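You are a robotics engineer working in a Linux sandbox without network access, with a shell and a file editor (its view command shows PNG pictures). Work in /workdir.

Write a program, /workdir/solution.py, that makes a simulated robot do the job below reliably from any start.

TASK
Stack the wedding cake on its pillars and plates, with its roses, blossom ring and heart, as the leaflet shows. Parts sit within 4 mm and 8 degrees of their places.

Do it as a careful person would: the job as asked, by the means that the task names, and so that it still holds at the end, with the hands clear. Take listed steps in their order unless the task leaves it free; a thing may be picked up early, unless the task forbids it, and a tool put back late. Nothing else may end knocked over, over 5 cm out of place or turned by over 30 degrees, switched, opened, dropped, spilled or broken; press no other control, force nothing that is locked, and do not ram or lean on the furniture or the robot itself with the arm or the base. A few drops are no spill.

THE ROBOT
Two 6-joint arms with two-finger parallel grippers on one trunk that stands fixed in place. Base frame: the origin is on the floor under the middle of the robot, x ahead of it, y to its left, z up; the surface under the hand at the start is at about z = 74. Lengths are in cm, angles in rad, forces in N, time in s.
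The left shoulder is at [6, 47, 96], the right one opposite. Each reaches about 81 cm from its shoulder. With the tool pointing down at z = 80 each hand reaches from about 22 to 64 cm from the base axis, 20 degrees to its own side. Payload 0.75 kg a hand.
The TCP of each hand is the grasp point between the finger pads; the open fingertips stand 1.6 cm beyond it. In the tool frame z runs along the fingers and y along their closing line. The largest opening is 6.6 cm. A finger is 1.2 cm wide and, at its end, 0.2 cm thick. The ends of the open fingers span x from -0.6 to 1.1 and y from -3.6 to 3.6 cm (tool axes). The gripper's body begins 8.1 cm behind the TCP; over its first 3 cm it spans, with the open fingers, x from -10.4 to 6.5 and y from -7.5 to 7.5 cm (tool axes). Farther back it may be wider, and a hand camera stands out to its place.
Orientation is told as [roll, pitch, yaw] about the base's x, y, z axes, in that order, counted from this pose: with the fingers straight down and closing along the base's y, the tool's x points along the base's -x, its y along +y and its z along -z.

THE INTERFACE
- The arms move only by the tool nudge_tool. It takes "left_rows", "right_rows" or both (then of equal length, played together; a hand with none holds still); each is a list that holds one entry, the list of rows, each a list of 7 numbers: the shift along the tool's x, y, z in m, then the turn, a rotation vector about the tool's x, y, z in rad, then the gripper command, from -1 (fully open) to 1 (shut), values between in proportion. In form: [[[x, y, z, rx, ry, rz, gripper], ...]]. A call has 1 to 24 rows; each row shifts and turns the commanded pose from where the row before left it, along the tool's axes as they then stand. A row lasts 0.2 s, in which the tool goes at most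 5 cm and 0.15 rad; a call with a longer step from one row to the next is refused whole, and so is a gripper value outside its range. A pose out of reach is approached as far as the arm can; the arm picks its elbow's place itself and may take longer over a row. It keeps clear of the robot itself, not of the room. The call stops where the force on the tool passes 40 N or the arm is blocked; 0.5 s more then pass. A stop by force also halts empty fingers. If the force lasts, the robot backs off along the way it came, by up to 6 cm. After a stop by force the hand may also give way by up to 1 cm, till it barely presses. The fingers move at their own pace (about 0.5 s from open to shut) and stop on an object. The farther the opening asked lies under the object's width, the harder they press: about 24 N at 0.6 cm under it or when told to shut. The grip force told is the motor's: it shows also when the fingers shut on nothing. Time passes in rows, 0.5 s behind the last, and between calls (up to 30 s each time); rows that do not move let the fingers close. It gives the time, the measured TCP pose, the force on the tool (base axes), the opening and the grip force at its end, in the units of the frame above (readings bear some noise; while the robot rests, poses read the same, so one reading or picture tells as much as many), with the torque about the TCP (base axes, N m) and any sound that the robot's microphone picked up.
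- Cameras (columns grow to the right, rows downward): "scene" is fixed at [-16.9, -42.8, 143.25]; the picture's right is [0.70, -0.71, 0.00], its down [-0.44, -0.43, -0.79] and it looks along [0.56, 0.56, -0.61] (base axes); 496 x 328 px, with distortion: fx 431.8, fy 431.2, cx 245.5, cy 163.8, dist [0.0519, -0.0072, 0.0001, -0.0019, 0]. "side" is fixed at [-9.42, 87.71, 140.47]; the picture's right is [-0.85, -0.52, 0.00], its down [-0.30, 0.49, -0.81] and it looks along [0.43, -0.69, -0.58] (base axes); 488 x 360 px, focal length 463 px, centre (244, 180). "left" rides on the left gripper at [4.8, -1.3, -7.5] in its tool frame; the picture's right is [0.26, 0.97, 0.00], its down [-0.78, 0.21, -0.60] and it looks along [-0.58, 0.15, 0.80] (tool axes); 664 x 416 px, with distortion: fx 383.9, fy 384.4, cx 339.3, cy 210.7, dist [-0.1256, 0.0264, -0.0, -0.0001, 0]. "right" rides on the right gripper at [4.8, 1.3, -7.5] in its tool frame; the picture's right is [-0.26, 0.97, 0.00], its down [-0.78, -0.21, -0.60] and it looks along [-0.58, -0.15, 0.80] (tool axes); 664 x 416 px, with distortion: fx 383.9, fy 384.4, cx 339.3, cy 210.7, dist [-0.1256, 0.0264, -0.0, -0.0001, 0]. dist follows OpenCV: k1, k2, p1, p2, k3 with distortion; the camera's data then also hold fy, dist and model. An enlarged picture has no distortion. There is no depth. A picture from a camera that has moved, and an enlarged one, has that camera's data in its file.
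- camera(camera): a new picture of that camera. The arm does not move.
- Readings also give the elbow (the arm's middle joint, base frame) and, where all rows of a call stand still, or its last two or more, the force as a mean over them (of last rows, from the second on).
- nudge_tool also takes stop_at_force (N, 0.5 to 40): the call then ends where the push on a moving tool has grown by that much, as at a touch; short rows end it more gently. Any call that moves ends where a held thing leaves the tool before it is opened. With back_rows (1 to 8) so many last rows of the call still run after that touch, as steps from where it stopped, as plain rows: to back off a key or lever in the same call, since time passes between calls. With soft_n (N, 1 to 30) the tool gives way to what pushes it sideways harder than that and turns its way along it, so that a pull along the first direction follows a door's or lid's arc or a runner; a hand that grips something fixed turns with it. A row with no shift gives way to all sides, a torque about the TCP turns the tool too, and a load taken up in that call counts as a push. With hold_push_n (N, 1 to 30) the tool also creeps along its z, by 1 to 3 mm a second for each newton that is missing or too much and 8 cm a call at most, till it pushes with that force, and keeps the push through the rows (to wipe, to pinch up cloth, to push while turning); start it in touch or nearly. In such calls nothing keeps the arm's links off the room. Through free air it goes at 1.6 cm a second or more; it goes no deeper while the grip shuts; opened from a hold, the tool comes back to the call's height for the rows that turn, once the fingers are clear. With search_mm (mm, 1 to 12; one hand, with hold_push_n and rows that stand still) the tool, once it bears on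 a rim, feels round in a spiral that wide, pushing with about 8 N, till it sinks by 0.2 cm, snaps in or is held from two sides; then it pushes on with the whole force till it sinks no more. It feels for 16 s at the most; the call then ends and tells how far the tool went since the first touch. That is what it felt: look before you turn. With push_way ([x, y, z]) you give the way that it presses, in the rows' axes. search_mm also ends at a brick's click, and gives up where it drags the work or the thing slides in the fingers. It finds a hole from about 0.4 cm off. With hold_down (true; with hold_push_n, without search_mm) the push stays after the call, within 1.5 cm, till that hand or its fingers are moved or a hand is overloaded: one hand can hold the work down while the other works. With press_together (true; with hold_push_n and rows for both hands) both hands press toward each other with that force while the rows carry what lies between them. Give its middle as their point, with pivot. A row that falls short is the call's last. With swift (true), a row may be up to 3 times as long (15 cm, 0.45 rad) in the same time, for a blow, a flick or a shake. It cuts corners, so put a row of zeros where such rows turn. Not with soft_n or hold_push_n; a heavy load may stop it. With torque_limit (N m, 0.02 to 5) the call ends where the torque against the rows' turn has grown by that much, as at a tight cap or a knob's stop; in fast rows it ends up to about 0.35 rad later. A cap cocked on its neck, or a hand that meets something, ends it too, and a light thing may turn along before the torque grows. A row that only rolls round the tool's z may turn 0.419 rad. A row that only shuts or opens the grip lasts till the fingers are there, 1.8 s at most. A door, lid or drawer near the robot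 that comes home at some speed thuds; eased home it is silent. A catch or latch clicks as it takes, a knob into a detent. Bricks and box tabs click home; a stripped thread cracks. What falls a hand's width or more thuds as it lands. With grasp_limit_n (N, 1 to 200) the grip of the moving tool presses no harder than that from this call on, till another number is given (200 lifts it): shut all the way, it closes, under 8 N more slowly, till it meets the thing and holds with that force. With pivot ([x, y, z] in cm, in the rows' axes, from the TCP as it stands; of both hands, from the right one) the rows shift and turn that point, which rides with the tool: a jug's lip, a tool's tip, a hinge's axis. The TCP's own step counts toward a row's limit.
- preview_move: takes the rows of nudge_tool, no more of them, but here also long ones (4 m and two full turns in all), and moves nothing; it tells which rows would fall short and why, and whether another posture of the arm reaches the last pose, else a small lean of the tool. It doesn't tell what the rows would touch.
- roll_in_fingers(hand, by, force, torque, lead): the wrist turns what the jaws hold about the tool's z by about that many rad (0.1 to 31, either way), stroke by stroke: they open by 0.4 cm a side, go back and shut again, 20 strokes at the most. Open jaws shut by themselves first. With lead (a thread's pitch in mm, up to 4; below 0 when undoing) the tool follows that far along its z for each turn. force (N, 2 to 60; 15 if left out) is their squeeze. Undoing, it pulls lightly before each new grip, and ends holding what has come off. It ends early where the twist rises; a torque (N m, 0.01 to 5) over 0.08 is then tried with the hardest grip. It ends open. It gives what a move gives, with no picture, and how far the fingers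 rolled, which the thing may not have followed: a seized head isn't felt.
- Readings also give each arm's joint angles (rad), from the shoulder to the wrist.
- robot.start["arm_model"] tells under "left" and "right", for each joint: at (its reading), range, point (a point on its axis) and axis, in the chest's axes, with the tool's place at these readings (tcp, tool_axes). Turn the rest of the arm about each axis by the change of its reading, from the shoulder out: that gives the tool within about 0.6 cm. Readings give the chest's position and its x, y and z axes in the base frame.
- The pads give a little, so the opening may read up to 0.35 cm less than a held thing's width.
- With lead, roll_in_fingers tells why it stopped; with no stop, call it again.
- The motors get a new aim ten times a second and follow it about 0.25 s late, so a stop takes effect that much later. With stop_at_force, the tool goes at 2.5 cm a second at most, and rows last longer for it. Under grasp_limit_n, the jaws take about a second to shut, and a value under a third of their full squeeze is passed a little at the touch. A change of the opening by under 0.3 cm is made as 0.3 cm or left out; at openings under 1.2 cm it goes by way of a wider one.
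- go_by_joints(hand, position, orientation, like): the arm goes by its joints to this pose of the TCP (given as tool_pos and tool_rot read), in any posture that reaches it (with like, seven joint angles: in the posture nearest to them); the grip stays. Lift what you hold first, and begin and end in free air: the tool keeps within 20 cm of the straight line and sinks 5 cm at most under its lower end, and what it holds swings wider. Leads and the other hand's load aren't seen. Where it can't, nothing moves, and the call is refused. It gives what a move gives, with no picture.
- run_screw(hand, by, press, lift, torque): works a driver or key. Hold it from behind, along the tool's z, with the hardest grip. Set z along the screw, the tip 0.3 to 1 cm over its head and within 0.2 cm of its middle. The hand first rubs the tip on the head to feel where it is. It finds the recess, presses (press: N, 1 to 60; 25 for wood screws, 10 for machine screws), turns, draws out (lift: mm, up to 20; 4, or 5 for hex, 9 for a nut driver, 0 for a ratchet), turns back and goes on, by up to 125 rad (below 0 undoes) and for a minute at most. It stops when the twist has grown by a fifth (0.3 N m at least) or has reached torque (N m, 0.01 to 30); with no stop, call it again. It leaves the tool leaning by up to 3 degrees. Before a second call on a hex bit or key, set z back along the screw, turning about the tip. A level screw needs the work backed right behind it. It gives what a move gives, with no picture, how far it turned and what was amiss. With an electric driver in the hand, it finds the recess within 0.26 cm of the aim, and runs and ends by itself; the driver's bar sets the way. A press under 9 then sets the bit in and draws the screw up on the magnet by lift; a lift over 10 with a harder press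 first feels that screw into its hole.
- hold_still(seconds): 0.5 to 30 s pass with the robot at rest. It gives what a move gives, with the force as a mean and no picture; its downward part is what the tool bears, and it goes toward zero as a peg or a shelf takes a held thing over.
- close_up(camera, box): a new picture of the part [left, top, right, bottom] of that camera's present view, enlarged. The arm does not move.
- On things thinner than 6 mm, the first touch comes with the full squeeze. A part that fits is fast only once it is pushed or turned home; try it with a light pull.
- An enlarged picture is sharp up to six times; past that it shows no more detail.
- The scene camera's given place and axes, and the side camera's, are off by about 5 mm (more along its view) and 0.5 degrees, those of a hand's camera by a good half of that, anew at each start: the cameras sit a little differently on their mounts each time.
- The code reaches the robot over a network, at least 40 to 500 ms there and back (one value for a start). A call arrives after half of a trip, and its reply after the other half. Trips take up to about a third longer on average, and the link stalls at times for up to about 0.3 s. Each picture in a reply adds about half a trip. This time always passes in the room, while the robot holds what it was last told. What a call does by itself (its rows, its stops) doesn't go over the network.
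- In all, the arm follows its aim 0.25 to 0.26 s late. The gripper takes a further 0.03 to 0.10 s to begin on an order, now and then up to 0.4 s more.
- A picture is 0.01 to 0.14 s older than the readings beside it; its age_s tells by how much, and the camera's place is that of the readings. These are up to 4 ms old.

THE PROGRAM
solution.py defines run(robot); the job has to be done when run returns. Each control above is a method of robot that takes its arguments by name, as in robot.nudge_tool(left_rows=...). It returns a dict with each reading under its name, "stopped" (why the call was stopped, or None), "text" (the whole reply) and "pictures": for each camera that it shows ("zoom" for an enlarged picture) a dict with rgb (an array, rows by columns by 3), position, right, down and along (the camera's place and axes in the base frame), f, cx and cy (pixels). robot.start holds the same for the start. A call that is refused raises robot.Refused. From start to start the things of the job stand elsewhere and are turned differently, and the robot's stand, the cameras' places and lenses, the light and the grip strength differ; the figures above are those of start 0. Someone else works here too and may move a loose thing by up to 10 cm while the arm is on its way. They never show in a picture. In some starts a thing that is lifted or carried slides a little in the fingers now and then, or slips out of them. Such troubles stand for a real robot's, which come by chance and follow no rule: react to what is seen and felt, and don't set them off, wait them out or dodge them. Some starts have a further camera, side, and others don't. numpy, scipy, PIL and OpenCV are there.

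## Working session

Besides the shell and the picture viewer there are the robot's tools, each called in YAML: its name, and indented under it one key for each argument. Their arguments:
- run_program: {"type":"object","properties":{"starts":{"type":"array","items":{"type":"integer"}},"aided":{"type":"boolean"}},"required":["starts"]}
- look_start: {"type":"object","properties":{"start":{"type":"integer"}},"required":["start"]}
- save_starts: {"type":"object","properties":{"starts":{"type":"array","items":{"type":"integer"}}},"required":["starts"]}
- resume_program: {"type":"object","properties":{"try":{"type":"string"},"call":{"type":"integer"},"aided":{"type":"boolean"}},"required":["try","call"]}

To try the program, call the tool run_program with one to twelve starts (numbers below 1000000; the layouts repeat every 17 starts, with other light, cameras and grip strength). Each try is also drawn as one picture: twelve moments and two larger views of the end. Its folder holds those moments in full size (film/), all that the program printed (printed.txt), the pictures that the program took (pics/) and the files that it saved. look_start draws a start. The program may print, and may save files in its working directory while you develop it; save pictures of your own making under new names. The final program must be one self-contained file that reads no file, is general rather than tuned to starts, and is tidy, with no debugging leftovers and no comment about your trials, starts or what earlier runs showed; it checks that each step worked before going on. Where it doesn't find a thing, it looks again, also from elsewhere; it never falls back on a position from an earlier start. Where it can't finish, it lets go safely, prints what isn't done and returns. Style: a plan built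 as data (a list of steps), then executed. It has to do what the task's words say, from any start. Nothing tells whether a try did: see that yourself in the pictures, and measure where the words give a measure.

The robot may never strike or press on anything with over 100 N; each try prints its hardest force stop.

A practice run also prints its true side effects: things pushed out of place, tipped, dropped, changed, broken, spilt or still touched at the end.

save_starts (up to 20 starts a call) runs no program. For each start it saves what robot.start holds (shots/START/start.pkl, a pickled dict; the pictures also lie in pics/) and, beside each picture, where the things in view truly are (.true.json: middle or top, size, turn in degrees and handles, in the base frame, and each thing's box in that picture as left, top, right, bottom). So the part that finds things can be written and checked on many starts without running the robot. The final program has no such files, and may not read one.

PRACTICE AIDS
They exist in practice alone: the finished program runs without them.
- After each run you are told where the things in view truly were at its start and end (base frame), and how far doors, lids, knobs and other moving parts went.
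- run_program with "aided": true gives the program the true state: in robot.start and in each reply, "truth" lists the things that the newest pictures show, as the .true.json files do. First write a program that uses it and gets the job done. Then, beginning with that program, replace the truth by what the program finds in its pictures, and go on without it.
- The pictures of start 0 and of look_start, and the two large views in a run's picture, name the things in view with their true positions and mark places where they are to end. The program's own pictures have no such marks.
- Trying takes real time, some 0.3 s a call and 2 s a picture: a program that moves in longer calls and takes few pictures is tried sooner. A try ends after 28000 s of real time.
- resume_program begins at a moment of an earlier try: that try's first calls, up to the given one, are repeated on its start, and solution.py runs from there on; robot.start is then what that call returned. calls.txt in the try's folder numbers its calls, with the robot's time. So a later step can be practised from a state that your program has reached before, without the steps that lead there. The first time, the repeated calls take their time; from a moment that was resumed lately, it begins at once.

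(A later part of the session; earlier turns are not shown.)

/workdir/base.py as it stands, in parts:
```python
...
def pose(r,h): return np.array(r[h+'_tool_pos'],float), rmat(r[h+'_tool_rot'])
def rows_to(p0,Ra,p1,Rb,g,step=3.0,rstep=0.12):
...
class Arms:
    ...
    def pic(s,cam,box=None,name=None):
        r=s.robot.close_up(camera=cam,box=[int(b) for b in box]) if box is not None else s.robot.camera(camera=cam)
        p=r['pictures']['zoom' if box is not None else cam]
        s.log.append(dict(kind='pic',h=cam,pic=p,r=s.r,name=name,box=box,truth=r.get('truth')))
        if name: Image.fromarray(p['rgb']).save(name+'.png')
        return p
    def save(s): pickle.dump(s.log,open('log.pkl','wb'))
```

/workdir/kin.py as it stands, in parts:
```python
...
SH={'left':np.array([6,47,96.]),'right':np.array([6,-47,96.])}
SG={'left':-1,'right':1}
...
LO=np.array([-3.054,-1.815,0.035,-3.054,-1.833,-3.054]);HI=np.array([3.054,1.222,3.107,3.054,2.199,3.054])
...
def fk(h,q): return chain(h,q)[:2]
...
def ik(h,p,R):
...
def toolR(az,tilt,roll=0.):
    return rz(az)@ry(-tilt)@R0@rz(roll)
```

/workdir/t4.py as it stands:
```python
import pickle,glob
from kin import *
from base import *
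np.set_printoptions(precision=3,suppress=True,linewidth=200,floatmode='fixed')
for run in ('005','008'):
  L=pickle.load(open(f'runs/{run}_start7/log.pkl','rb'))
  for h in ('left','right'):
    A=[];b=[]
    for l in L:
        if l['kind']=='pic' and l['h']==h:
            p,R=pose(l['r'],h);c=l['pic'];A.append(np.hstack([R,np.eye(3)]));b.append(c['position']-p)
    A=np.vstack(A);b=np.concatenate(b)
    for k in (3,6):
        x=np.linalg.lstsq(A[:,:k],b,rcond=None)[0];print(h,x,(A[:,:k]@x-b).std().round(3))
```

View /workdir/view/a.png

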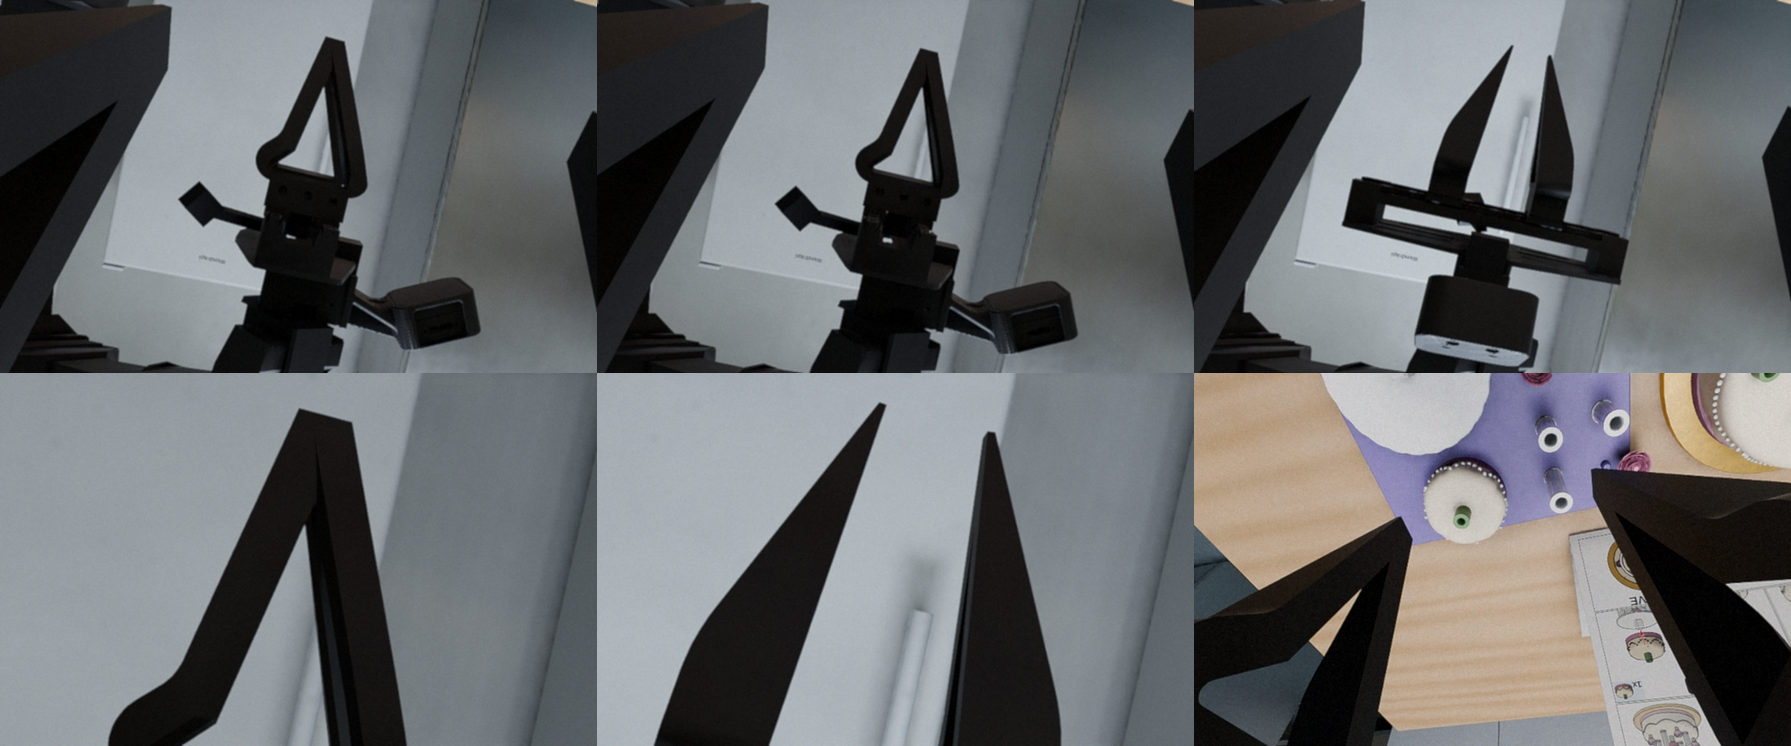

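```bash
cd /workdir; cat > surv.py <<'E'
MOUNT={'left':np.array([4.83,-1.28,-7.5]),'right':np.array([4.83,1.28,-7.5])}
def okq(q): return q is not None and (q>LO+0.08).all() and (q<HI-0.08).all() and q[2]>0.55 and q[4]>0.3
def view_pose(h,X,dist,az,tilt,roll=0):
    R=toolR(az,tilt,roll);ray=np.array([-0.37,0.1*-SG[h],0.92])
    return X-R@(MOUNT[h]+ray*dist),R
def survey_poses(h,cake):
    s=-SG[h];out=[]
    def add(X,dist,daz,tilt,roll=0):
        X=np.array(X,float);rad=np.arctan2(*(X-SH[h])[1::-1])
        for k in range(14):
            p,R=view_pose(h,X,dist,rad+daz*max(0.3,1-0.06*k),tilt+0.06*k,roll)
            if okq(ik(h,p,R)) and p[2]>90 and p[0]>21: out.append((p,R));return
    x,y=cake[:2]
    for dist,daz,tilt,roll in ((27,0.9,0.0,0),(24,0.5,0.55,0.5),(30,0,-0.1,0),(24,-0.5,0.5,-0.5),(27,-0.9,0.1,0)): add([x,y,80.5],dist,daz*s,tilt,roll*s)
    add([x+17,y+s*8,75],30,0,0)
    add([x+9,y+s*21,76],29,s*0.5,-0.2)
    add([x-4,y+s*20,76],29,-s*0.5,-0.3)
    add([x-4,y+s*34,76],29,-s*0.6,-0.3)
    add([x+10,y+s*37,76],30,0,-0.2)
    add([x+4,y+s*26,76],32,s*0.6,0.15)
    return out
E
cat kin.py base.py surv.py > solution.py; cat >> solution.py <<'E'
def jgo(A,h,p,R):
    q0=ik(h,*A.cmd[h]);q1=ik(h,p,R)
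    n=int(np.ceil(max(np.linalg.norm(p-A.cmd[h][0])/3.2,abs(q1-q0).max()/0.11,Rot.from_matrix(R@A.cmd[h][1].T).magnitude()/0.11)))
    rows=[]
    for t in np.arange(1,n+1)/n:
        b=fk(h,q0+t*(q1-q0));rows+=rows_to(*A.cmd[h],*b,A.g[h],4.9,0.148);A.cmd[h]=b
    while rows:
        A.r=A.robot.nudge_tool(**{h+'_rows':[rows[:24]]});rows=rows[24:]
    A.log.append(dict(kind='go',h=h,cmd=A.cmd[h],r=A.r))
    e=np.linalg.norm(pose(A.r,h)[0]-p)
    if e>2.5 or A.r['stopped']: print(h,p.round(1),e,A.r['stopped'])
def run(robot):
    A=Arms(robot)
    A.log[0]['pics']=robot.start['pictures']
    cake=[np.array(t['centre']) for t in robot.start['truth'] if t['name'].startswith('bottom')][0]
    jgo(A,'right',np.array([32,-34,102.]),toolR(0.4,0.1))
    for h in ('left','right'):
        for p,R in survey_poses(h,cake):
            jgo(A,h,p,R);A.pic(h,[0,0,664,416])
        if h=='left': jgo(A,'left',np.array([32,45,102.]),toolR(0,0.1))
    for l in A.log:
        l.pop('truth',None)
        if l['kind']!='start': l['r']={k:v for k,v in l['r'].items() if k not in('truth','text')}
    A.save()
E
cat kin.py surv.py > t4.py; cat >> t4.py <<'E'
np.set_printoptions(precision=2,suppress=True,linewidth=200,floatmode='fixed')
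for c in ([33,20],[46.4,5.6],[31,10]):
  for h in SH:
    P=survey_poses(h,c);print(c,h,len(P),[ (p.round(0).astype(int).tolist(),int(np.degrees(np.arccos(-R[2,2])))) for p,R in P])
E
python3 t4.py
```

```text
[33, 20] left 11 [([28, 18, 98], 0), ([23, 24, 91], 31), ([29, 22, 101], 5), ([27, 28, 92], 28), ([32, 27, 97], 5), ([44, 29, 95], 0), ([41, 39, 96], 11), ([28, 39, 96], 17), ([29, 52, 96], 17), ([41, 55, 97], 11), ([29, 39, 97], 8)]
[33, 20] right 11 [([23, 14, 94], 24), ([25, 12, 91], 31), ([27, 9, 98], 18), ([31, 10, 92], 28), ([34, 8, 94], 22), ([41, 3, 92], 17), ([36, -2, 95], 1), ([27, -1, 96], 13), ([27, -14, 96], 17), ([40, -17, 97], 11), ([27, -7, 97], 8)]
[46.4, 5.6] left 11 [([40, 4, 97], 3), ([36, 10, 91], 31), ([41, 8, 101], 2), ([41, 14, 92], 28), ([46, 13, 97], 5), ([55, 16, 94], 6), ([54, 25, 96], 11), ([41, 25, 96], 17), ([41, 38, 96], 17), ([54, 41, 97], 11), ([41, 27, 97], 8)]
[46.4, 5.6] right 11 [([36, 4, 96], 17), ([37, 0, 91], 31), ([40, -1, 100], 8), ([42, -3, 92], 28), ([46, -4, 96], 16), ([54, -8, 93], 13), ([50, -15, 95], 1), ([41, -14, 96], 17), ([41, -28, 96], 17), ([54, -30, 97], 11), ([40, -18, 97], 8)]
[31, 10] left 11 [([26, 9, 98], 0), ([22, 16, 91], 31), ([27, 13, 101], 5), ([27, 19, 92], 28), ([32, 17, 97], 5), ([42, 20, 95], 0), ([38, 29, 96], 11), ([26, 29, 96], 17), ([26, 43, 96], 17), ([39, 45, 97], 11), ([26, 32, 97], 8)]
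[31, 10] right 11 [([23, 8, 97], 10), ([23, 2, 91], 31), ([26, 3, 100], 4), ([29, 0, 92], 28), ([33, 2, 97], 9), ([42, -3, 95], 3), ([38, -10, 96], 11), ([25, -10, 96], 17), ([25, -24, 96], 17), ([38, -27, 97], 11), ([25, -16, 97], 8)]
```

run_program:
  starts: [0,1,2,3,4,5,9,10,11]
  aided: true

```text
start 0: the program ran to its end; ended at 69 s after 46 calls; force stops 0; side effects: none; picture: runs/009_start0/film.png
truly, at the start (base frame, cm): bottom cake tier middle [37.1, 14.5, 78.1], turned -87.0 degrees; pink sugar rose middle [35.8, 31.8, 76.4], turned -88.0 degrees; pink sugar rose middle [35.6, -1.3, 76.4], turned -90.0 degrees; pink sugar rose middle [35.6, 37.0, 76.4], turned -88.0 degrees; pink sugar rose middle [35.6, -6.5, 76.4], turned -90.0 degrees; red sugar rose middle [30.2, 31.5, 76.6], turned -88.0 degrees; long pillar middle [46.0, 32.1, 77.9], turned -88.0 degrees; long pillar middle [48.4, -0.2, 77.9], turned 175.0 degrees; long pillar middle [46.3, 40.7, 77.9], turned 49.0 degrees; long pillar middle [47.2, -8.6, 77.9], turned 80.0 degrees; large separator plate middle [33.2, -17.1, 76.5], turned -90.0 degrees; middle cake tier middle [47.0, 53.5, 78.0], turned -52.0 degrees; red sugar rose middle [30.0, -1.3, 76.6], turned -90.0 degrees; short pillar middle [41.0, 32.0, 77.1], turned -88.0 degrees; short pillar middle [40.8, -1.3, 77.1], turned -90.0 degrees; short pillar middle [40.8, 37.1, 77.1], turned -88.0 degrees
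truly, at the end (base frame, cm): bottom cake tier middle [37.1, 14.5, 78.1], turned -87.0 degrees; pink sugar rose middle [35.8, 31.8, 76.4], turned -88.0 degrees; pink sugar rose middle [35.6, -1.3, 76.4], turned -90.0 degrees; pink sugar rose middle [35.6, 37.0, 76.4], turned -88.0 degrees; pink sugar rose middle [35.6, -6.5, 76.4], turned -90.0 degrees; red sugar rose middle [30.2, 31.5, 76.6], turned -88.0 degrees; long pillar middle [46.0, 32.1, 77.9], turned -88.0 degrees; long pillar middle [48.4, -0.2, 77.9], turned 175.0 degrees; long pillar middle [46.3, 40.7, 77.9], turned 49.0 degrees; long pillar middle [47.2, -8.6, 77.9], turned 80.0 degrees; large separator plate middle [33.2, -17.1, 76.5], turned -90.0 degrees; middle cake tier middle [47.0, 53.5, 78.0], turned -52.0 degrees; red sugar rose middle [30.0, -1.3, 76.6], turned -90.0 degrees; short pillar middle [41.0, 32.0, 77.1], turned -88.0 degrees; short pillar middle [40.8, -1.3, 77.1], turned -90.0 degrees; short pillar middle [40.8, 37.1, 77.1], turned -88.0 degrees

start 1: the program ran to its end; ended at 74 s after 46 calls; force stops 0; side effects: none; picture: runs/009_start1/film.png
truly, at the start (base frame, cm): bottom cake tier middle [38.0, 15.0, 78.1], turned -90.0 degrees; pink sugar rose middle [34.1, 32.8, 76.4], turned -91.0 degrees; pink sugar rose middle [35.6, -1.3, 76.4], turned -90.0 degrees; pink sugar rose middle [34.1, 38.0, 76.4], turned -91.0 degrees; pink sugar rose middle [35.6, -6.5, 76.4], turned -90.0 degrees; red sugar rose middle [28.5, 32.9, 76.6], turned -91.0 degrees; long pillar middle [44.3, 32.7, 77.9], turned -91.0 degrees; long pillar middle [47.7, 0.7, 77.9], turned -125.0 degrees; long pillar middle [44.3, 37.9, 77.9], turned -91.0 degrees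; long pillar middle [45.8, -6.5, 77.9], turned -90.0 degrees; large separator plate middle [33.2, -17.1, 76.5], turned -90.0 degrees; middle cake tier middle [44.7, 54.1, 78.0], turned -1.0 degrees; red sugar rose middle [30.0, -1.3, 76.6], turned -90.0 degrees; short pillar middle [39.3, 32.8, 77.1], turned -91.0 degrees; short pillar middle [53.4, 0.9, 74.9], turned -80.0 degrees; short pillar middle [39.3, 38.0, 77.1], turned -91.0 degrees
truly, at the end (base frame, cm): bottom cake tier middle [38.0, 15.0, 78.1], turned -90.0 degrees; pink sugar rose middle [34.1, 32.8, 76.4], turned -91.0 degrees; pink sugar rose middle [35.6, -1.3, 76.4], turned -90.0 degrees; pink sugar rose middle [34.1, 38.0, 76.4], turned -91.0 degrees; pink sugar rose middle [35.6, -6.5, 76.4], turned -90.0 degrees; red sugar rose middle [28.5, 32.9, 76.6], turned -91.0 degrees; long pillar middle [44.3, 32.7, 77.9], turned -91.0 degrees; long pillar middle [47.7, 0.7, 77.9], turned -125.0 degrees; long pillar middle [44.3, 37.9, 77.9], turned -91.0 degrees; long pillar middle [45.8, -6.5, 77.9], turned -90.0 degrees; large separator plate middle [33.2, -17.1, 76.5], turned -90.0 degrees; middle cake tier middle [44.7, 54.1, 78.0], turned -1.0 degrees; red sugar rose middle [30.0, -1.3, 76.6], turned -90.0 degrees; short pillar middle [39.3, 32.8, 77.1], turned -91.0 degrees; short pillar middle [53.4, 0.9, 74.9], turned -80.0 degrees; short pillar middle [39.3, 38.0, 77.1], turned -91.0 degrees

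start 2: the program ran to its end; ended at 61 s after 46 calls; force stops 0; side effects: none; picture: runs/009_start2/film.png
truly, at the start (base frame, cm): bottom cake tier middle [36.7, 5.1, 78.1], turned -91.0 degrees; pink sugar rose middle [52.0, 21.5, 75.0], turned 179.0 degrees; pink sugar rose middle [35.6, -11.3, 76.4], turned -90.0 degrees; pink sugar rose middle [35.8, 26.8, 76.4], turned -90.0 degrees; pink sugar rose middle [35.6, -16.5, 76.4], turned -90.0 degrees; red sugar rose middle [30.2, 21.5, 76.6], turned -90.0 degrees; long pillar middle [46.0, 21.6, 77.9], turned -90.0 degrees; long pillar middle [44.5, -10.6, 77.9], turned 173.0 degrees; long pillar middle [46.0, 26.8, 77.9], turned -90.0 degrees; long pillar middle [45.3, -14.5, 77.9], turned -97.0 degrees; large separator plate middle [33.2, -27.1, 76.5], turned -90.0 degrees; middle cake tier middle [46.2, 38.1, 78.0], turned 168.0 degrees; red sugar rose middle [30.0, -11.3, 76.6], turned -90.0 degrees; short pillar middle [41.0, 21.6, 77.1], turned -90.0 degrees; short pillar middle [40.8, -11.3, 77.1], turned -90.0 degrees; short pillar middle [41.0, 25.3, 77.1], turned -117.0 degrees
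truly, at the end (base frame, cm): bottom cake tier middle [36.7, 5.1, 78.1], turned -91.0 degrees; pink sugar rose middle [52.0, 21.5, 75.0], turned 179.0 degrees; pink sugar rose middle [35.6, -11.3, 76.4], turned -90.0 degrees; pink sugar rose middle [35.8, 26.8, 76.4], turned -90.0 degrees; pink sugar rose middle [35.6, -16.5, 76.4], turned -90.0 degrees; red sugar rose middle [30.2, 21.5, 76.6], turned -90.0 degrees; long pillar middle [46.0, 21.6, 77.9], turned -90.0 degrees; long pillar middle [44.5, -10.6, 77.9], turned 173.0 degrees; long pillar middle [46.0, 26.8, 77.9], turned -90.0 degrees; long pillar middle [45.3, -14.5, 77.9], turned -97.0 degrees; large separator plate middle [33.2, -27.1, 76.5], turned -90.0 degrees; middle cake tier middle [46.2, 38.1, 78.0], turned 168.0 degrees; red sugar rose middle [30.0, -11.3, 76.6], turned -90.0 degrees; short pillar middle [41.0, 21.6, 77.1], turned -90.0 degrees; short pillar middle [40.8, -11.3, 77.1], turned -90.0 degrees; short pillar middle [41.0, 25.3, 77.1], turned -117.0 degrees

start 3: the program ran to its end; ended at 57 s after 46 calls; force stops 0; side effects: none; picture: runs/009_start3/film.png
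truly, at the start (base frame, cm): bottom cake tier middle [34.7, 10.6, 78.1], turned -89.0 degrees; pink sugar rose middle [30.6, 26.3, 76.4], turned -90.0 degrees; pink sugar rose middle [30.6, -6.3, 76.4], turned -90.0 degrees; pink sugar rose middle [30.6, 31.5, 76.4], turned -90.0 degrees; pink sugar rose middle [30.6, -11.5, 76.4], turned -90.0 degrees; red sugar rose middle [25.0, 26.3, 76.6], turned -90.0 degrees; long pillar middle [40.8, 26.3, 77.9], turned -90.0 degrees; long pillar middle [42.6, -4.1, 77.9], turned 5.0 degrees; long pillar middle [48.6, 26.8, 74.9], turned -90.0 degrees; long pillar middle [40.8, -11.5, 77.9], turned -90.0 degrees; large separator plate middle [28.2, -22.1, 76.5], turned -90.0 degrees; middle cake tier middle [45.4, 47.9, 78.0], turned -129.0 degrees; red sugar rose middle [25.0, -6.3, 76.6], turned -90.0 degrees; short pillar middle [35.8, 26.3, 77.1], turned -90.0 degrees; short pillar middle [37.7, -6.2, 77.1], turned -163.0 degrees; short pillar middle [33.9, 35.6, 77.1], turned -16.0 degrees
truly, at the end (base frame, cm): bottom cake tier middle [34.7, 10.6, 78.1], turned -89.0 degrees; pink sugar rose middle [30.6, 26.3, 76.4], turned -90.0 degrees; pink sugar rose middle [30.6, -6.3, 76.4], turned -90.0 degrees; pink sugar rose middle [30.6, 31.5, 76.4], turned -90.0 degrees; pink sugar rose middle [30.6, -11.5, 76.4], turned -90.0 degrees; red sugar rose middle [25.0, 26.3, 76.6], turned -90.0 degrees; long pillar middle [40.8, 26.3, 77.9], turned -90.0 degrees; long pillar middle [42.6, -4.1, 77.9], turned 5.0 degrees; long pillar middle [48.6, 26.8, 74.9], turned -90.0 degrees; long pillar middle [40.8, -11.5, 77.9], turned -90.0 degrees; large separator plate middle [28.2, -22.1, 76.5], turned -90.0 degrees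; middle cake tier middle [45.4, 47.9, 78.0], turned -129.0 degrees; red sugar rose middle [25.0, -6.3, 76.6], turned -90.0 degrees; short pillar middle [35.8, 26.3, 77.1], turned -90.0 degrees; short pillar middle [37.7, -6.2, 77.1], turned -163.0 degrees; short pillar middle [33.9, 35.6, 77.1], turned -16.0 degrees

start 4: the program ran to its end; ended at 67 s after 46 calls; force stops 0; side effects: none; picture: runs/009_start4/film.png
truly, at the start (base frame, cm): bottom cake tier middle [33.0, 10.0, 78.1], turned -90.0 degrees; pink sugar rose middle [28.9, 34.6, 76.4], turned -75.0 degrees; pink sugar rose middle [31.5, -4.6, 76.4], turned 9.0 degrees; pink sugar rose middle [35.0, 36.6, 76.4], turned 3.0 degrees; pink sugar rose middle [29.4, -11.6, 76.4], turned -97.0 degrees; red sugar rose middle [24.6, 26.3, 76.6], turned -89.0 degrees; long pillar middle [40.4, 26.7, 77.9], turned -89.0 degrees; long pillar middle [44.7, -2.2, 74.9], turned 164.0 degrees; long pillar middle [39.9, 34.8, 77.9], turned 63.0 degrees; long pillar middle [33.7, -9.3, 77.9], turned -120.0 degrees; large separator plate middle [25.7, -21.8, 76.5], turned -97.0 degrees; middle cake tier middle [38.4, 48.2, 78.0], turned 92.0 degrees; red sugar rose middle [24.5, -5.8, 76.6], turned -97.0 degrees; short pillar middle [43.8, 24.5, 77.1], turned -119.0 degrees; short pillar middle [36.9, -5.2, 77.1], turned 113.0 degrees; short pillar middle [35.2, 31.8, 77.1], turned -89.0 degrees
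truly, at the end (base frame, cm): bottom cake tier middle [33.0, 10.0, 78.1], turned -90.0 degrees; pink sugar rose middle [28.9, 34.6, 76.4], turned -75.0 degrees; pink sugar rose middle [31.5, -4.6, 76.4], turned 9.0 degrees; pink sugar rose middle [35.0, 36.6, 76.4], turned 3.0 degrees; pink sugar rose middle [29.4, -11.6, 76.4], turned -97.0 degrees; red sugar rose middle [24.6, 26.3, 76.6], turned -89.0 degrees; long pillar middle [40.4, 26.7, 77.9], turned -89.0 degrees; long pillar middle [44.7, -2.2, 74.9], turned 164.0 degrees; long pillar middle [39.9, 34.8, 77.9], turned 63.0 degrees; long pillar middle [33.7, -9.3, 77.9], turned -120.0 degrees; large separator plate middle [25.7, -21.8, 76.5], turned -97.0 degrees; middle cake tier middle [38.4, 48.2, 78.0], turned 92.0 degrees; red sugar rose middle [24.5, -5.8, 76.6], turned -97.0 degrees; short pillar middle [43.8, 24.5, 77.1], turned -119.0 degrees; short pillar middle [36.9, -5.2, 77.1], turned 113.0 degrees; short pillar middle [35.2, 31.8, 77.1], turned -89.0 degrees

start 5: the program ran to its end; ended at 73 s after 46 calls; force stops 0; side effects: none; picture: runs/009_start5/film.png
truly, at the start (base frame, cm): bottom cake tier middle [33.0, 10.0, 78.1], turned -90.0 degrees; pink sugar rose middle [30.8, 28.8, 76.4], turned -95.0 degrees; pink sugar rose middle [30.6, -6.3, 76.4], turned -90.0 degrees; pink sugar rose middle [33.2, 33.7, 75.8], turned -172.0 degrees; pink sugar rose middle [30.6, -11.5, 76.4], turned -90.0 degrees; red sugar rose middle [25.2, 29.3, 76.6], turned -95.0 degrees; long pillar middle [41.0, 28.0, 77.9], turned -95.0 degrees; long pillar middle [39.1, -4.3, 77.9], turned -170.0 degrees; long pillar middle [41.4, 33.1, 77.9], turned -95.0 degrees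; long pillar middle [39.6, -12.6, 77.9], turned 16.0 degrees; large separator plate middle [28.2, -22.1, 76.5], turned -90.0 degrees; middle cake tier middle [41.0, 45.5, 78.0], turned 174.0 degrees; red sugar rose middle [25.0, -6.3, 76.6], turned -90.0 degrees; short pillar middle [34.6, 26.8, 77.1], turned 98.0 degrees; short pillar middle [49.0, -4.7, 74.9], turned 139.0 degrees; short pillar middle [36.4, 33.6, 77.1], turned -95.0 degrees
truly, at the end (base frame, cm): bottom cake tier middle [33.0, 10.0, 78.1], turned -90.0 degrees; pink sugar rose middle [30.8, 28.8, 76.4], turned -95.0 degrees; pink sugar rose middle [30.6, -6.3, 76.4], turned -90.0 degrees; pink sugar rose middle [33.2, 33.7, 75.8], turned -172.0 degrees; pink sugar rose middle [30.6, -11.5, 76.4], turned -90.0 degrees; red sugar rose middle [25.2, 29.3, 76.6], turned -95.0 degrees; long pillar middle [41.0, 28.0, 77.9], turned -95.0 degrees; long pillar middle [39.1, -4.3, 77.9], turned -170.0 degrees; long pillar middle [41.4, 33.1, 77.9], turned -95.0 degrees; long pillar middle [39.6, -12.6, 77.9], turned 16.0 degrees; large separator plate middle [28.2, -22.1, 76.5], turned -90.0 degrees; middle cake tier middle [41.0, 45.5, 78.0], turned 174.0 degrees; red sugar rose middle [25.0, -6.3, 76.6], turned -90.0 degrees; short pillar middle [34.6, 26.8, 77.1], turned 98.0 degrees; short pillar middle [49.0, -4.7, 74.9], turned 139.0 degrees; short pillar middle [36.4, 33.6, 77.1], turned -95.0 degrees

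start 9: the program ran to its end; ended at 61 s after 46 calls; force stops 0; side effects: none; picture: runs/009_start9/film.png
truly, at the start (base frame, cm): bottom cake tier middle [38.0, 15.0, 78.1], turned -90.0 degrees; pink sugar rose middle [35.6, 31.3, 76.4], turned -90.0 degrees; pink sugar rose middle [35.4, -1.3, 76.4], turned -89.0 degrees; pink sugar rose middle [35.6, 36.5, 76.4], turned -90.0 degrees; pink sugar rose middle [35.5, -6.5, 76.4], turned -89.0 degrees; red sugar rose middle [30.0, 31.3, 76.6], turned -90.0 degrees; long pillar middle [51.5, 31.0, 77.1], turned 55.0 degrees; long pillar middle [49.7, -0.3, 77.9], turned -173.0 degrees; long pillar middle [45.8, 36.5, 77.9], turned -90.0 degrees; long pillar middle [45.7, -6.4, 77.9], turned -89.0 degrees; large separator plate middle [33.2, -17.2, 76.5], turned -89.0 degrees; middle cake tier middle [47.8, 53.1, 78.0], turned 118.0 degrees; red sugar rose middle [29.8, -1.4, 76.6], turned -89.0 degrees; short pillar middle [41.8, 26.6, 75.6], turned 179.0 degrees; short pillar middle [40.6, -1.3, 77.1], turned -89.0 degrees; short pillar middle [40.8, 36.5, 77.1], turned -90.0 degrees
truly, at the end (base frame, cm): bottom cake tier middle [38.0, 15.0, 78.1], turned -90.0 degrees; pink sugar rose middle [35.6, 31.3, 76.4], turned -90.0 degrees; pink sugar rose middle [35.4, -1.3, 76.4], turned -89.0 degrees; pink sugar rose middle [35.6, 36.5, 76.4], turned -90.0 degrees; pink sugar rose middle [35.5, -6.5, 76.4], turned -89.0 degrees; red sugar rose middle [30.0, 31.3, 76.6], turned -90.0 degrees; long pillar middle [51.5, 31.0, 77.1], turned 55.0 degrees; long pillar middle [49.7, -0.3, 77.9], turned -173.0 degrees; long pillar middle [45.8, 36.5, 77.9], turned -90.0 degrees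; long pillar middle [45.7, -6.4, 77.9], turned -89.0 degrees; large separator plate middle [33.2, -17.2, 76.5], turned -89.0 degrees; middle cake tier middle [47.8, 53.1, 78.0], turned 118.0 degrees; red sugar rose middle [29.8, -1.4, 76.6], turned -89.0 degrees; short pillar middle [41.8, 26.6, 75.6], turned 179.0 degrees; short pillar middle [40.6, -1.3, 77.1], turned -89.0 degrees; short pillar middle [40.8, 36.5, 77.1], turned -90.0 degrees

start 10: the program ran to its end; ended at 61 s after 46 calls; force stops 0; side effects: none; picture: runs/009_start10/film.png
truly, at the start (base frame, cm): bottom cake tier middle [40.6, 5.2, 78.1], turned -86.0 degrees; pink sugar rose middle [35.0, 22.4, 76.4], turned -90.0 degrees; pink sugar rose middle [35.6, -11.3, 76.4], turned -90.0 degrees; pink sugar rose middle [35.0, 27.6, 76.4], turned -90.0 degrees; pink sugar rose middle [33.3, -16.0, 75.8], turned 50.0 degrees; red sugar rose middle [40.2, 23.6, 76.6], turned -112.0 degrees; long pillar middle [45.2, 22.5, 77.9], turned -90.0 degrees; long pillar middle [45.8, -11.3, 77.9], turned -90.0 degrees; long pillar middle [45.2, 27.7, 77.9], turned -90.0 degrees; long pillar middle [45.8, -16.5, 77.9], turned -90.0 degrees; large separator plate middle [33.2, -27.1, 76.5], turned -90.0 degrees; middle cake tier middle [51.4, 43.9, 77.8], turned 138.0 degrees; red sugar rose middle [30.0, -11.3, 76.6], turned -90.0 degrees; short pillar middle [39.1, 34.1, 77.1], turned 111.0 degrees; short pillar middle [50.0, -10.8, 77.1], turned 54.0 degrees; short pillar middle [38.7, 40.3, 77.1], turned -150.0 degrees
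truly, at the end (base frame, cm): bottom cake tier middle [40.6, 5.2, 78.1], turned -86.0 degrees; pink sugar rose middle [35.0, 22.4, 76.4], turned -90.0 degrees; pink sugar rose middle [35.6, -11.3, 76.4], turned -90.0 degrees; pink sugar rose middle [35.0, 27.6, 76.4], turned -90.0 degrees; pink sugar rose middle [33.3, -16.0, 75.8], turned 50.0 degrees; red sugar rose middle [40.2, 23.6, 76.6], turned -112.0 degrees; long pillar middle [45.2, 22.5, 77.9], turned -90.0 degrees; long pillar middle [45.8, -11.3, 77.9], turned -90.0 degrees; long pillar middle [45.2, 27.7, 77.9], turned -90.0 degrees; long pillar middle [45.8, -16.5, 77.9], turned -90.0 degrees; large separator plate middle [33.2, -27.1, 76.5], turned -90.0 degrees; middle cake tier middle [51.4, 43.9, 77.8], turned 138.0 degrees; red sugar rose middle [30.0, -11.3, 76.6], turned -90.0 degrees; short pillar middle [39.1, 34.1, 77.1], turned 111.0 degrees; short pillar middle [50.0, -10.8, 77.1], turned 54.0 degrees; short pillar middle [38.7, 40.3, 77.1], turned -150.0 degrees

start 11: the program ran to its end; ended at 59 s after 46 calls; force stops 0; side effects: none; picture: runs/009_start11/film.png
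truly, at the start (base frame, cm): bottom cake tier middle [46.4, 5.6, 78.1], turned -92.0 degrees; pink sugar rose middle [46.2, 22.2, 76.4], turned -61.0 degrees; pink sugar rose middle [45.6, -11.3, 76.4], turned -90.0 degrees; pink sugar rose middle [44.9, 27.6, 76.4], turned -91.0 degrees; pink sugar rose middle [45.6, -16.5, 76.4], turned -90.0 degrees; red sugar rose middle [39.2, 22.5, 76.6], turned -91.0 degrees; long pillar middle [56.2, 23.0, 77.9], turned 165.0 degrees; long pillar middle [60.3, -10.1, 77.9], turned 106.0 degrees; long pillar middle [55.1, 27.3, 77.9], turned -91.0 degrees; long pillar middle [57.1, -13.6, 77.9], turned -104.0 degrees; large separator plate middle [43.2, -27.1, 76.5], turned -90.0 degrees; middle cake tier middle [59.6, 42.0, 78.0], turned 147.0 degrees; red sugar rose middle [40.0, -11.3, 76.6], turned -90.0 degrees; short pillar middle [51.0, 30.3, 77.1], turned -19.0 degrees; short pillar middle [50.8, -11.3, 77.1], turned -90.0 degrees; short pillar middle [61.7, 19.4, 76.3], turned 176.0 degrees
truly, at the end (base frame, cm): bottom cake tier middle [46.4, 5.6, 78.1], turned -92.0 degrees; pink sugar rose middle [46.2, 22.2, 76.4], turned -61.0 degrees; pink sugar rose middle [45.6, -11.3, 76.4], turned -90.0 degrees; pink sugar rose middle [44.9, 27.6, 76.4], turned -91.0 degrees; pink sugar rose middle [45.6, -16.5, 76.4], turned -90.0 degrees; red sugar rose middle [39.2, 22.5, 76.6], turned -91.0 degrees; long pillar middle [56.2, 23.0, 77.9], turned 165.0 degrees; long pillar middle [60.3, -10.1, 77.9], turned 106.0 degrees; long pillar middle [55.1, 27.3, 77.9], turned -91.0 degrees; long pillar middle [57.1, -13.6, 77.9], turned -104.0 degrees; large separator plate middle [43.2, -27.1, 76.5], turned -90.0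 degrees; middle cake tier middle [59.6, 42.0, 78.0], turned 147.0 degrees; red sugar rose middle [40.0, -11.3, 76.6], turned -90.0 degrees; short pillar middle [51.0, 30.3, 77.1], turned -19.0 degrees; short pillar middle [50.8, -11.3, 77.1], turned -90.0 degrees; short pillar middle [61.7, 19.4, 76.3], turned 176.0 degrees
```

```bash
cd /workdir; ls; cat kin.py; cat base.py; cat surv.py
```

```text
base.py
exp7.py
kin.py
mont.py
pics
runs
shots
solution.py
start0
surv.py
t1.py
t2.py
t3.py
t4.py
view
import numpy as np
from scipy.spatial.transform import Rotation as Rot
R0=np.diag([-1.,1,-1])
def rx(a): c,s=np.cos(a),np.sin(a); return np.array([[1,0,0],[0,c,-s],[0,s,c]])
def ry(a): c,s=np.cos(a),np.sin(a); return np.array([[c,0,s],[0,1,0],[-s,0,c]])
def rz(a): c,s=np.cos(a),np.sin(a); return np.array([[c,-s,0],[s,c,0],[0,0,1]])
TOOL=np.array([[0,0,1.],[0,1,0],[-1,0,0]])
SH={'left':np.array([6,47,96.]),'right':np.array([6,-47,96.])}
SG={'left':-1,'right':1}
UP=np.array([5.955,0,30.0]);FORE=30.0;HAND=19.97
LO=np.array([-3.054,-1.815,0.035,-3.054,-1.833,-3.054]);HI=np.array([3.054,1.222,3.107,3.054,2.199,3.054])
def q6(r,h):
    q=r[h+'_joint angles'];return np.array(q[:2]+q[3:],float)
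def chain(h,q):
    s=SG[h]
    A=rz(s*q[0]);B=A@ry(q[1]);e=SH[h]+B@UP
    C=B@ry(q[2]-np.pi/2);w=e+C[:,0]*FORE
    D=C@rx(s*q[3]);E=D@ry(q[4]);F=E@rx(s*q[5])
    p=w+F[:,0]*HAND
    axes=np.array([[0,0,s],A[:,1],A[:,1],s*C[:,0],D[:,1],s*E[:,0]])
    pts=np.array([SH[h],SH[h],e,w,w,w])
    return p,F@TOOL,axes,pts
def fk(h,q): return chain(h,q)[:2]
def jac(h,q):
    p,R,ax,pts=chain(h,q)
    return np.vstack([np.cross(ax,p-pts).T,ax.T])
def ik(h,p,R):
    s=SG[h];w=p-R[:,2]*HAND-SH[h]
    a=np.arctan2(w[1],w[0]);r=np.hypot(w[0],w[1]);d=np.hypot(r,w[2]);U=np.linalg.norm(UP);off=np.arctan2(UP[0],UP[2])
    c=(d*d-U*U-FORE**2)/(2*U*FORE)
    if abs(c)>1: return None
    b=np.arccos(c)
    q2=np.arctan2(r,w[2])-np.arctan2(FORE*np.sin(b),U+FORE*np.cos(b))-off
    q3=b+off
    M=(rz(a)@ry(q2+q3-np.pi/2)).T@R@TOOL.T
    q5=np.arccos(np.clip(M[0,0],-1,1))
    q4=np.arctan2(M[1,0],-M[2,0]);qq=np.arctan2(M[0,1],M[0,2])
    return np.array([s*a,q2,q3,s*q4,q5,s*qq])
def toolR(az,tilt,roll=0.):
    return rz(az)@ry(-tilt)@R0@rz(roll)
import numpy as np, time, pickle
from PIL import Image
from scipy.spatial.transform import Rotation as Rot
def rmat(rpy): return Rot.from_euler('xyz',rpy).as_matrix()@np.diag([-1.,1,-1])
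def pose(r,h): return np.array(r[h+'_tool_pos'],float), rmat(r[h+'_tool_rot'])
def rows_to(p0,Ra,p1,Rb,g,step=3.0,rstep=0.12):
    rv=Rot.from_matrix(Ra.T@Rb).as_rotvec()
    n=int(max(1,np.ceil(np.linalg.norm(p1-p0)/step),np.ceil(np.linalg.norm(rv)/rstep)))
    rows=[];R=Ra
    for i in range(n):
        d=R.T@(p1-p0)/n/100
        rows.append([*map(float,d),*map(float,rv/n),float(g)])
        R=R@Rot.from_rotvec(rv/n).as_matrix()
    return rows
class Arms:
    def __init__(s,robot):
        s.robot=robot; s.r=robot.start
        s.cmd={h:pose(s.r,h) for h in ('left','right')}
        s.g={'left':-1,'right':-1}
        s.log=[dict(kind='start',r={k:v for k,v in s.r.items() if k!='pictures'})]
    def go(s,h,p,R=None,g=None,step=3.0,rstep=0.12,**kw):
        p=np.array(p,float)
        if R is None: R=s.cmd[h][1]
        if g is not None: s.g[h]=g
        rows=rows_to(*s.cmd[h],p,R,s.g[h],step,rstep)
        while rows:
            s.r=s.robot.nudge_tool(**{h+'_rows':[rows[:24]]},**kw); rows=rows[24:]
        s.cmd[h]=(p,R)
        m,Rm=pose(s.r,h)
        s.log.append(dict(kind='go',h=h,cmd=(p,R),r=s.r))
        s.say(h)
        return s.r
    def say(s,h):
        p,R=s.cmd[h];m,Rm=pose(s.r,h)
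        print(h,'cmd',p.round(2),'err',(m-p).round(2),'rot err',np.degrees(Rot.from_matrix(Rm@R.T).as_rotvec()).round(2),'F',s.r[h+'_force'],'w',s.r[h+'_gripper_width'],s.r['stopped'],'t',s.r['t'])
    def pic(s,cam,box=None,name=None):
        r=s.robot.close_up(camera=cam,box=[int(b) for b in box]) if box is not None else s.robot.camera(camera=cam)
        p=r['pictures']['zoom' if box is not None else cam]
        s.log.append(dict(kind='pic',h=cam,pic=p,r=s.r,name=name,box=box,truth=r.get('truth')))
        if name: Image.fromarray(p['rgb']).save(name+'.png')
        return p
    def save(s): pickle.dump(s.log,open('log.pkl','wb'))
MOUNT={'left':np.array([4.83,-1.28,-7.5]),'right':np.array([4.83,1.28,-7.5])}
def okq(q): return q is not None and (q>LO+0.08).all() and (q<HI-0.08).all() and q[2]>0.55 and q[4]>0.3
def view_pose(h,X,dist,az,tilt,roll=0):
    R=toolR(az,tilt,roll);ray=np.array([-0.37,0.1*-SG[h],0.92])
    return X-R@(MOUNT[h]+ray*dist),R
def survey_poses(h,cake):
    s=-SG[h];out=[]
    def add(X,dist,daz,tilt,roll=0):
        X=np.array(X,float);rad=np.arctan2(*(X-SH[h])[1::-1])
        for k in range(14):
            p,R=view_pose(h,X,dist,rad+daz*max(0.3,1-0.06*k),tilt+0.06*k,roll)
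            if okq(ik(h,p,R)) and p[2]>90 and p[0]>21: out.append((p,R));return
    x,y=cake[:2]
    for dist,daz,tilt,roll in ((27,0.9,0.0,0),(24,0.5,0.55,0.5),(30,0,-0.1,0),(24,-0.5,0.5,-0.5),(27,-0.9,0.1,0)): add([x,y,80.5],dist,daz*s,tilt,roll*s)
    add([x+17,y+s*8,75],30,0,0)
    add([x+9,y+s*21,76],29,s*0.5,-0.2)
    add([x-4,y+s*20,76],29,-s*0.5,-0.3)
    add([x-4,y+s*34,76],29,-s*0.6,-0.3)
    add([x+10,y+s*37,76],30,0,-0.2)
    add([x+4,y+s*26,76],32,s*0.6,0.15)
    return out
```

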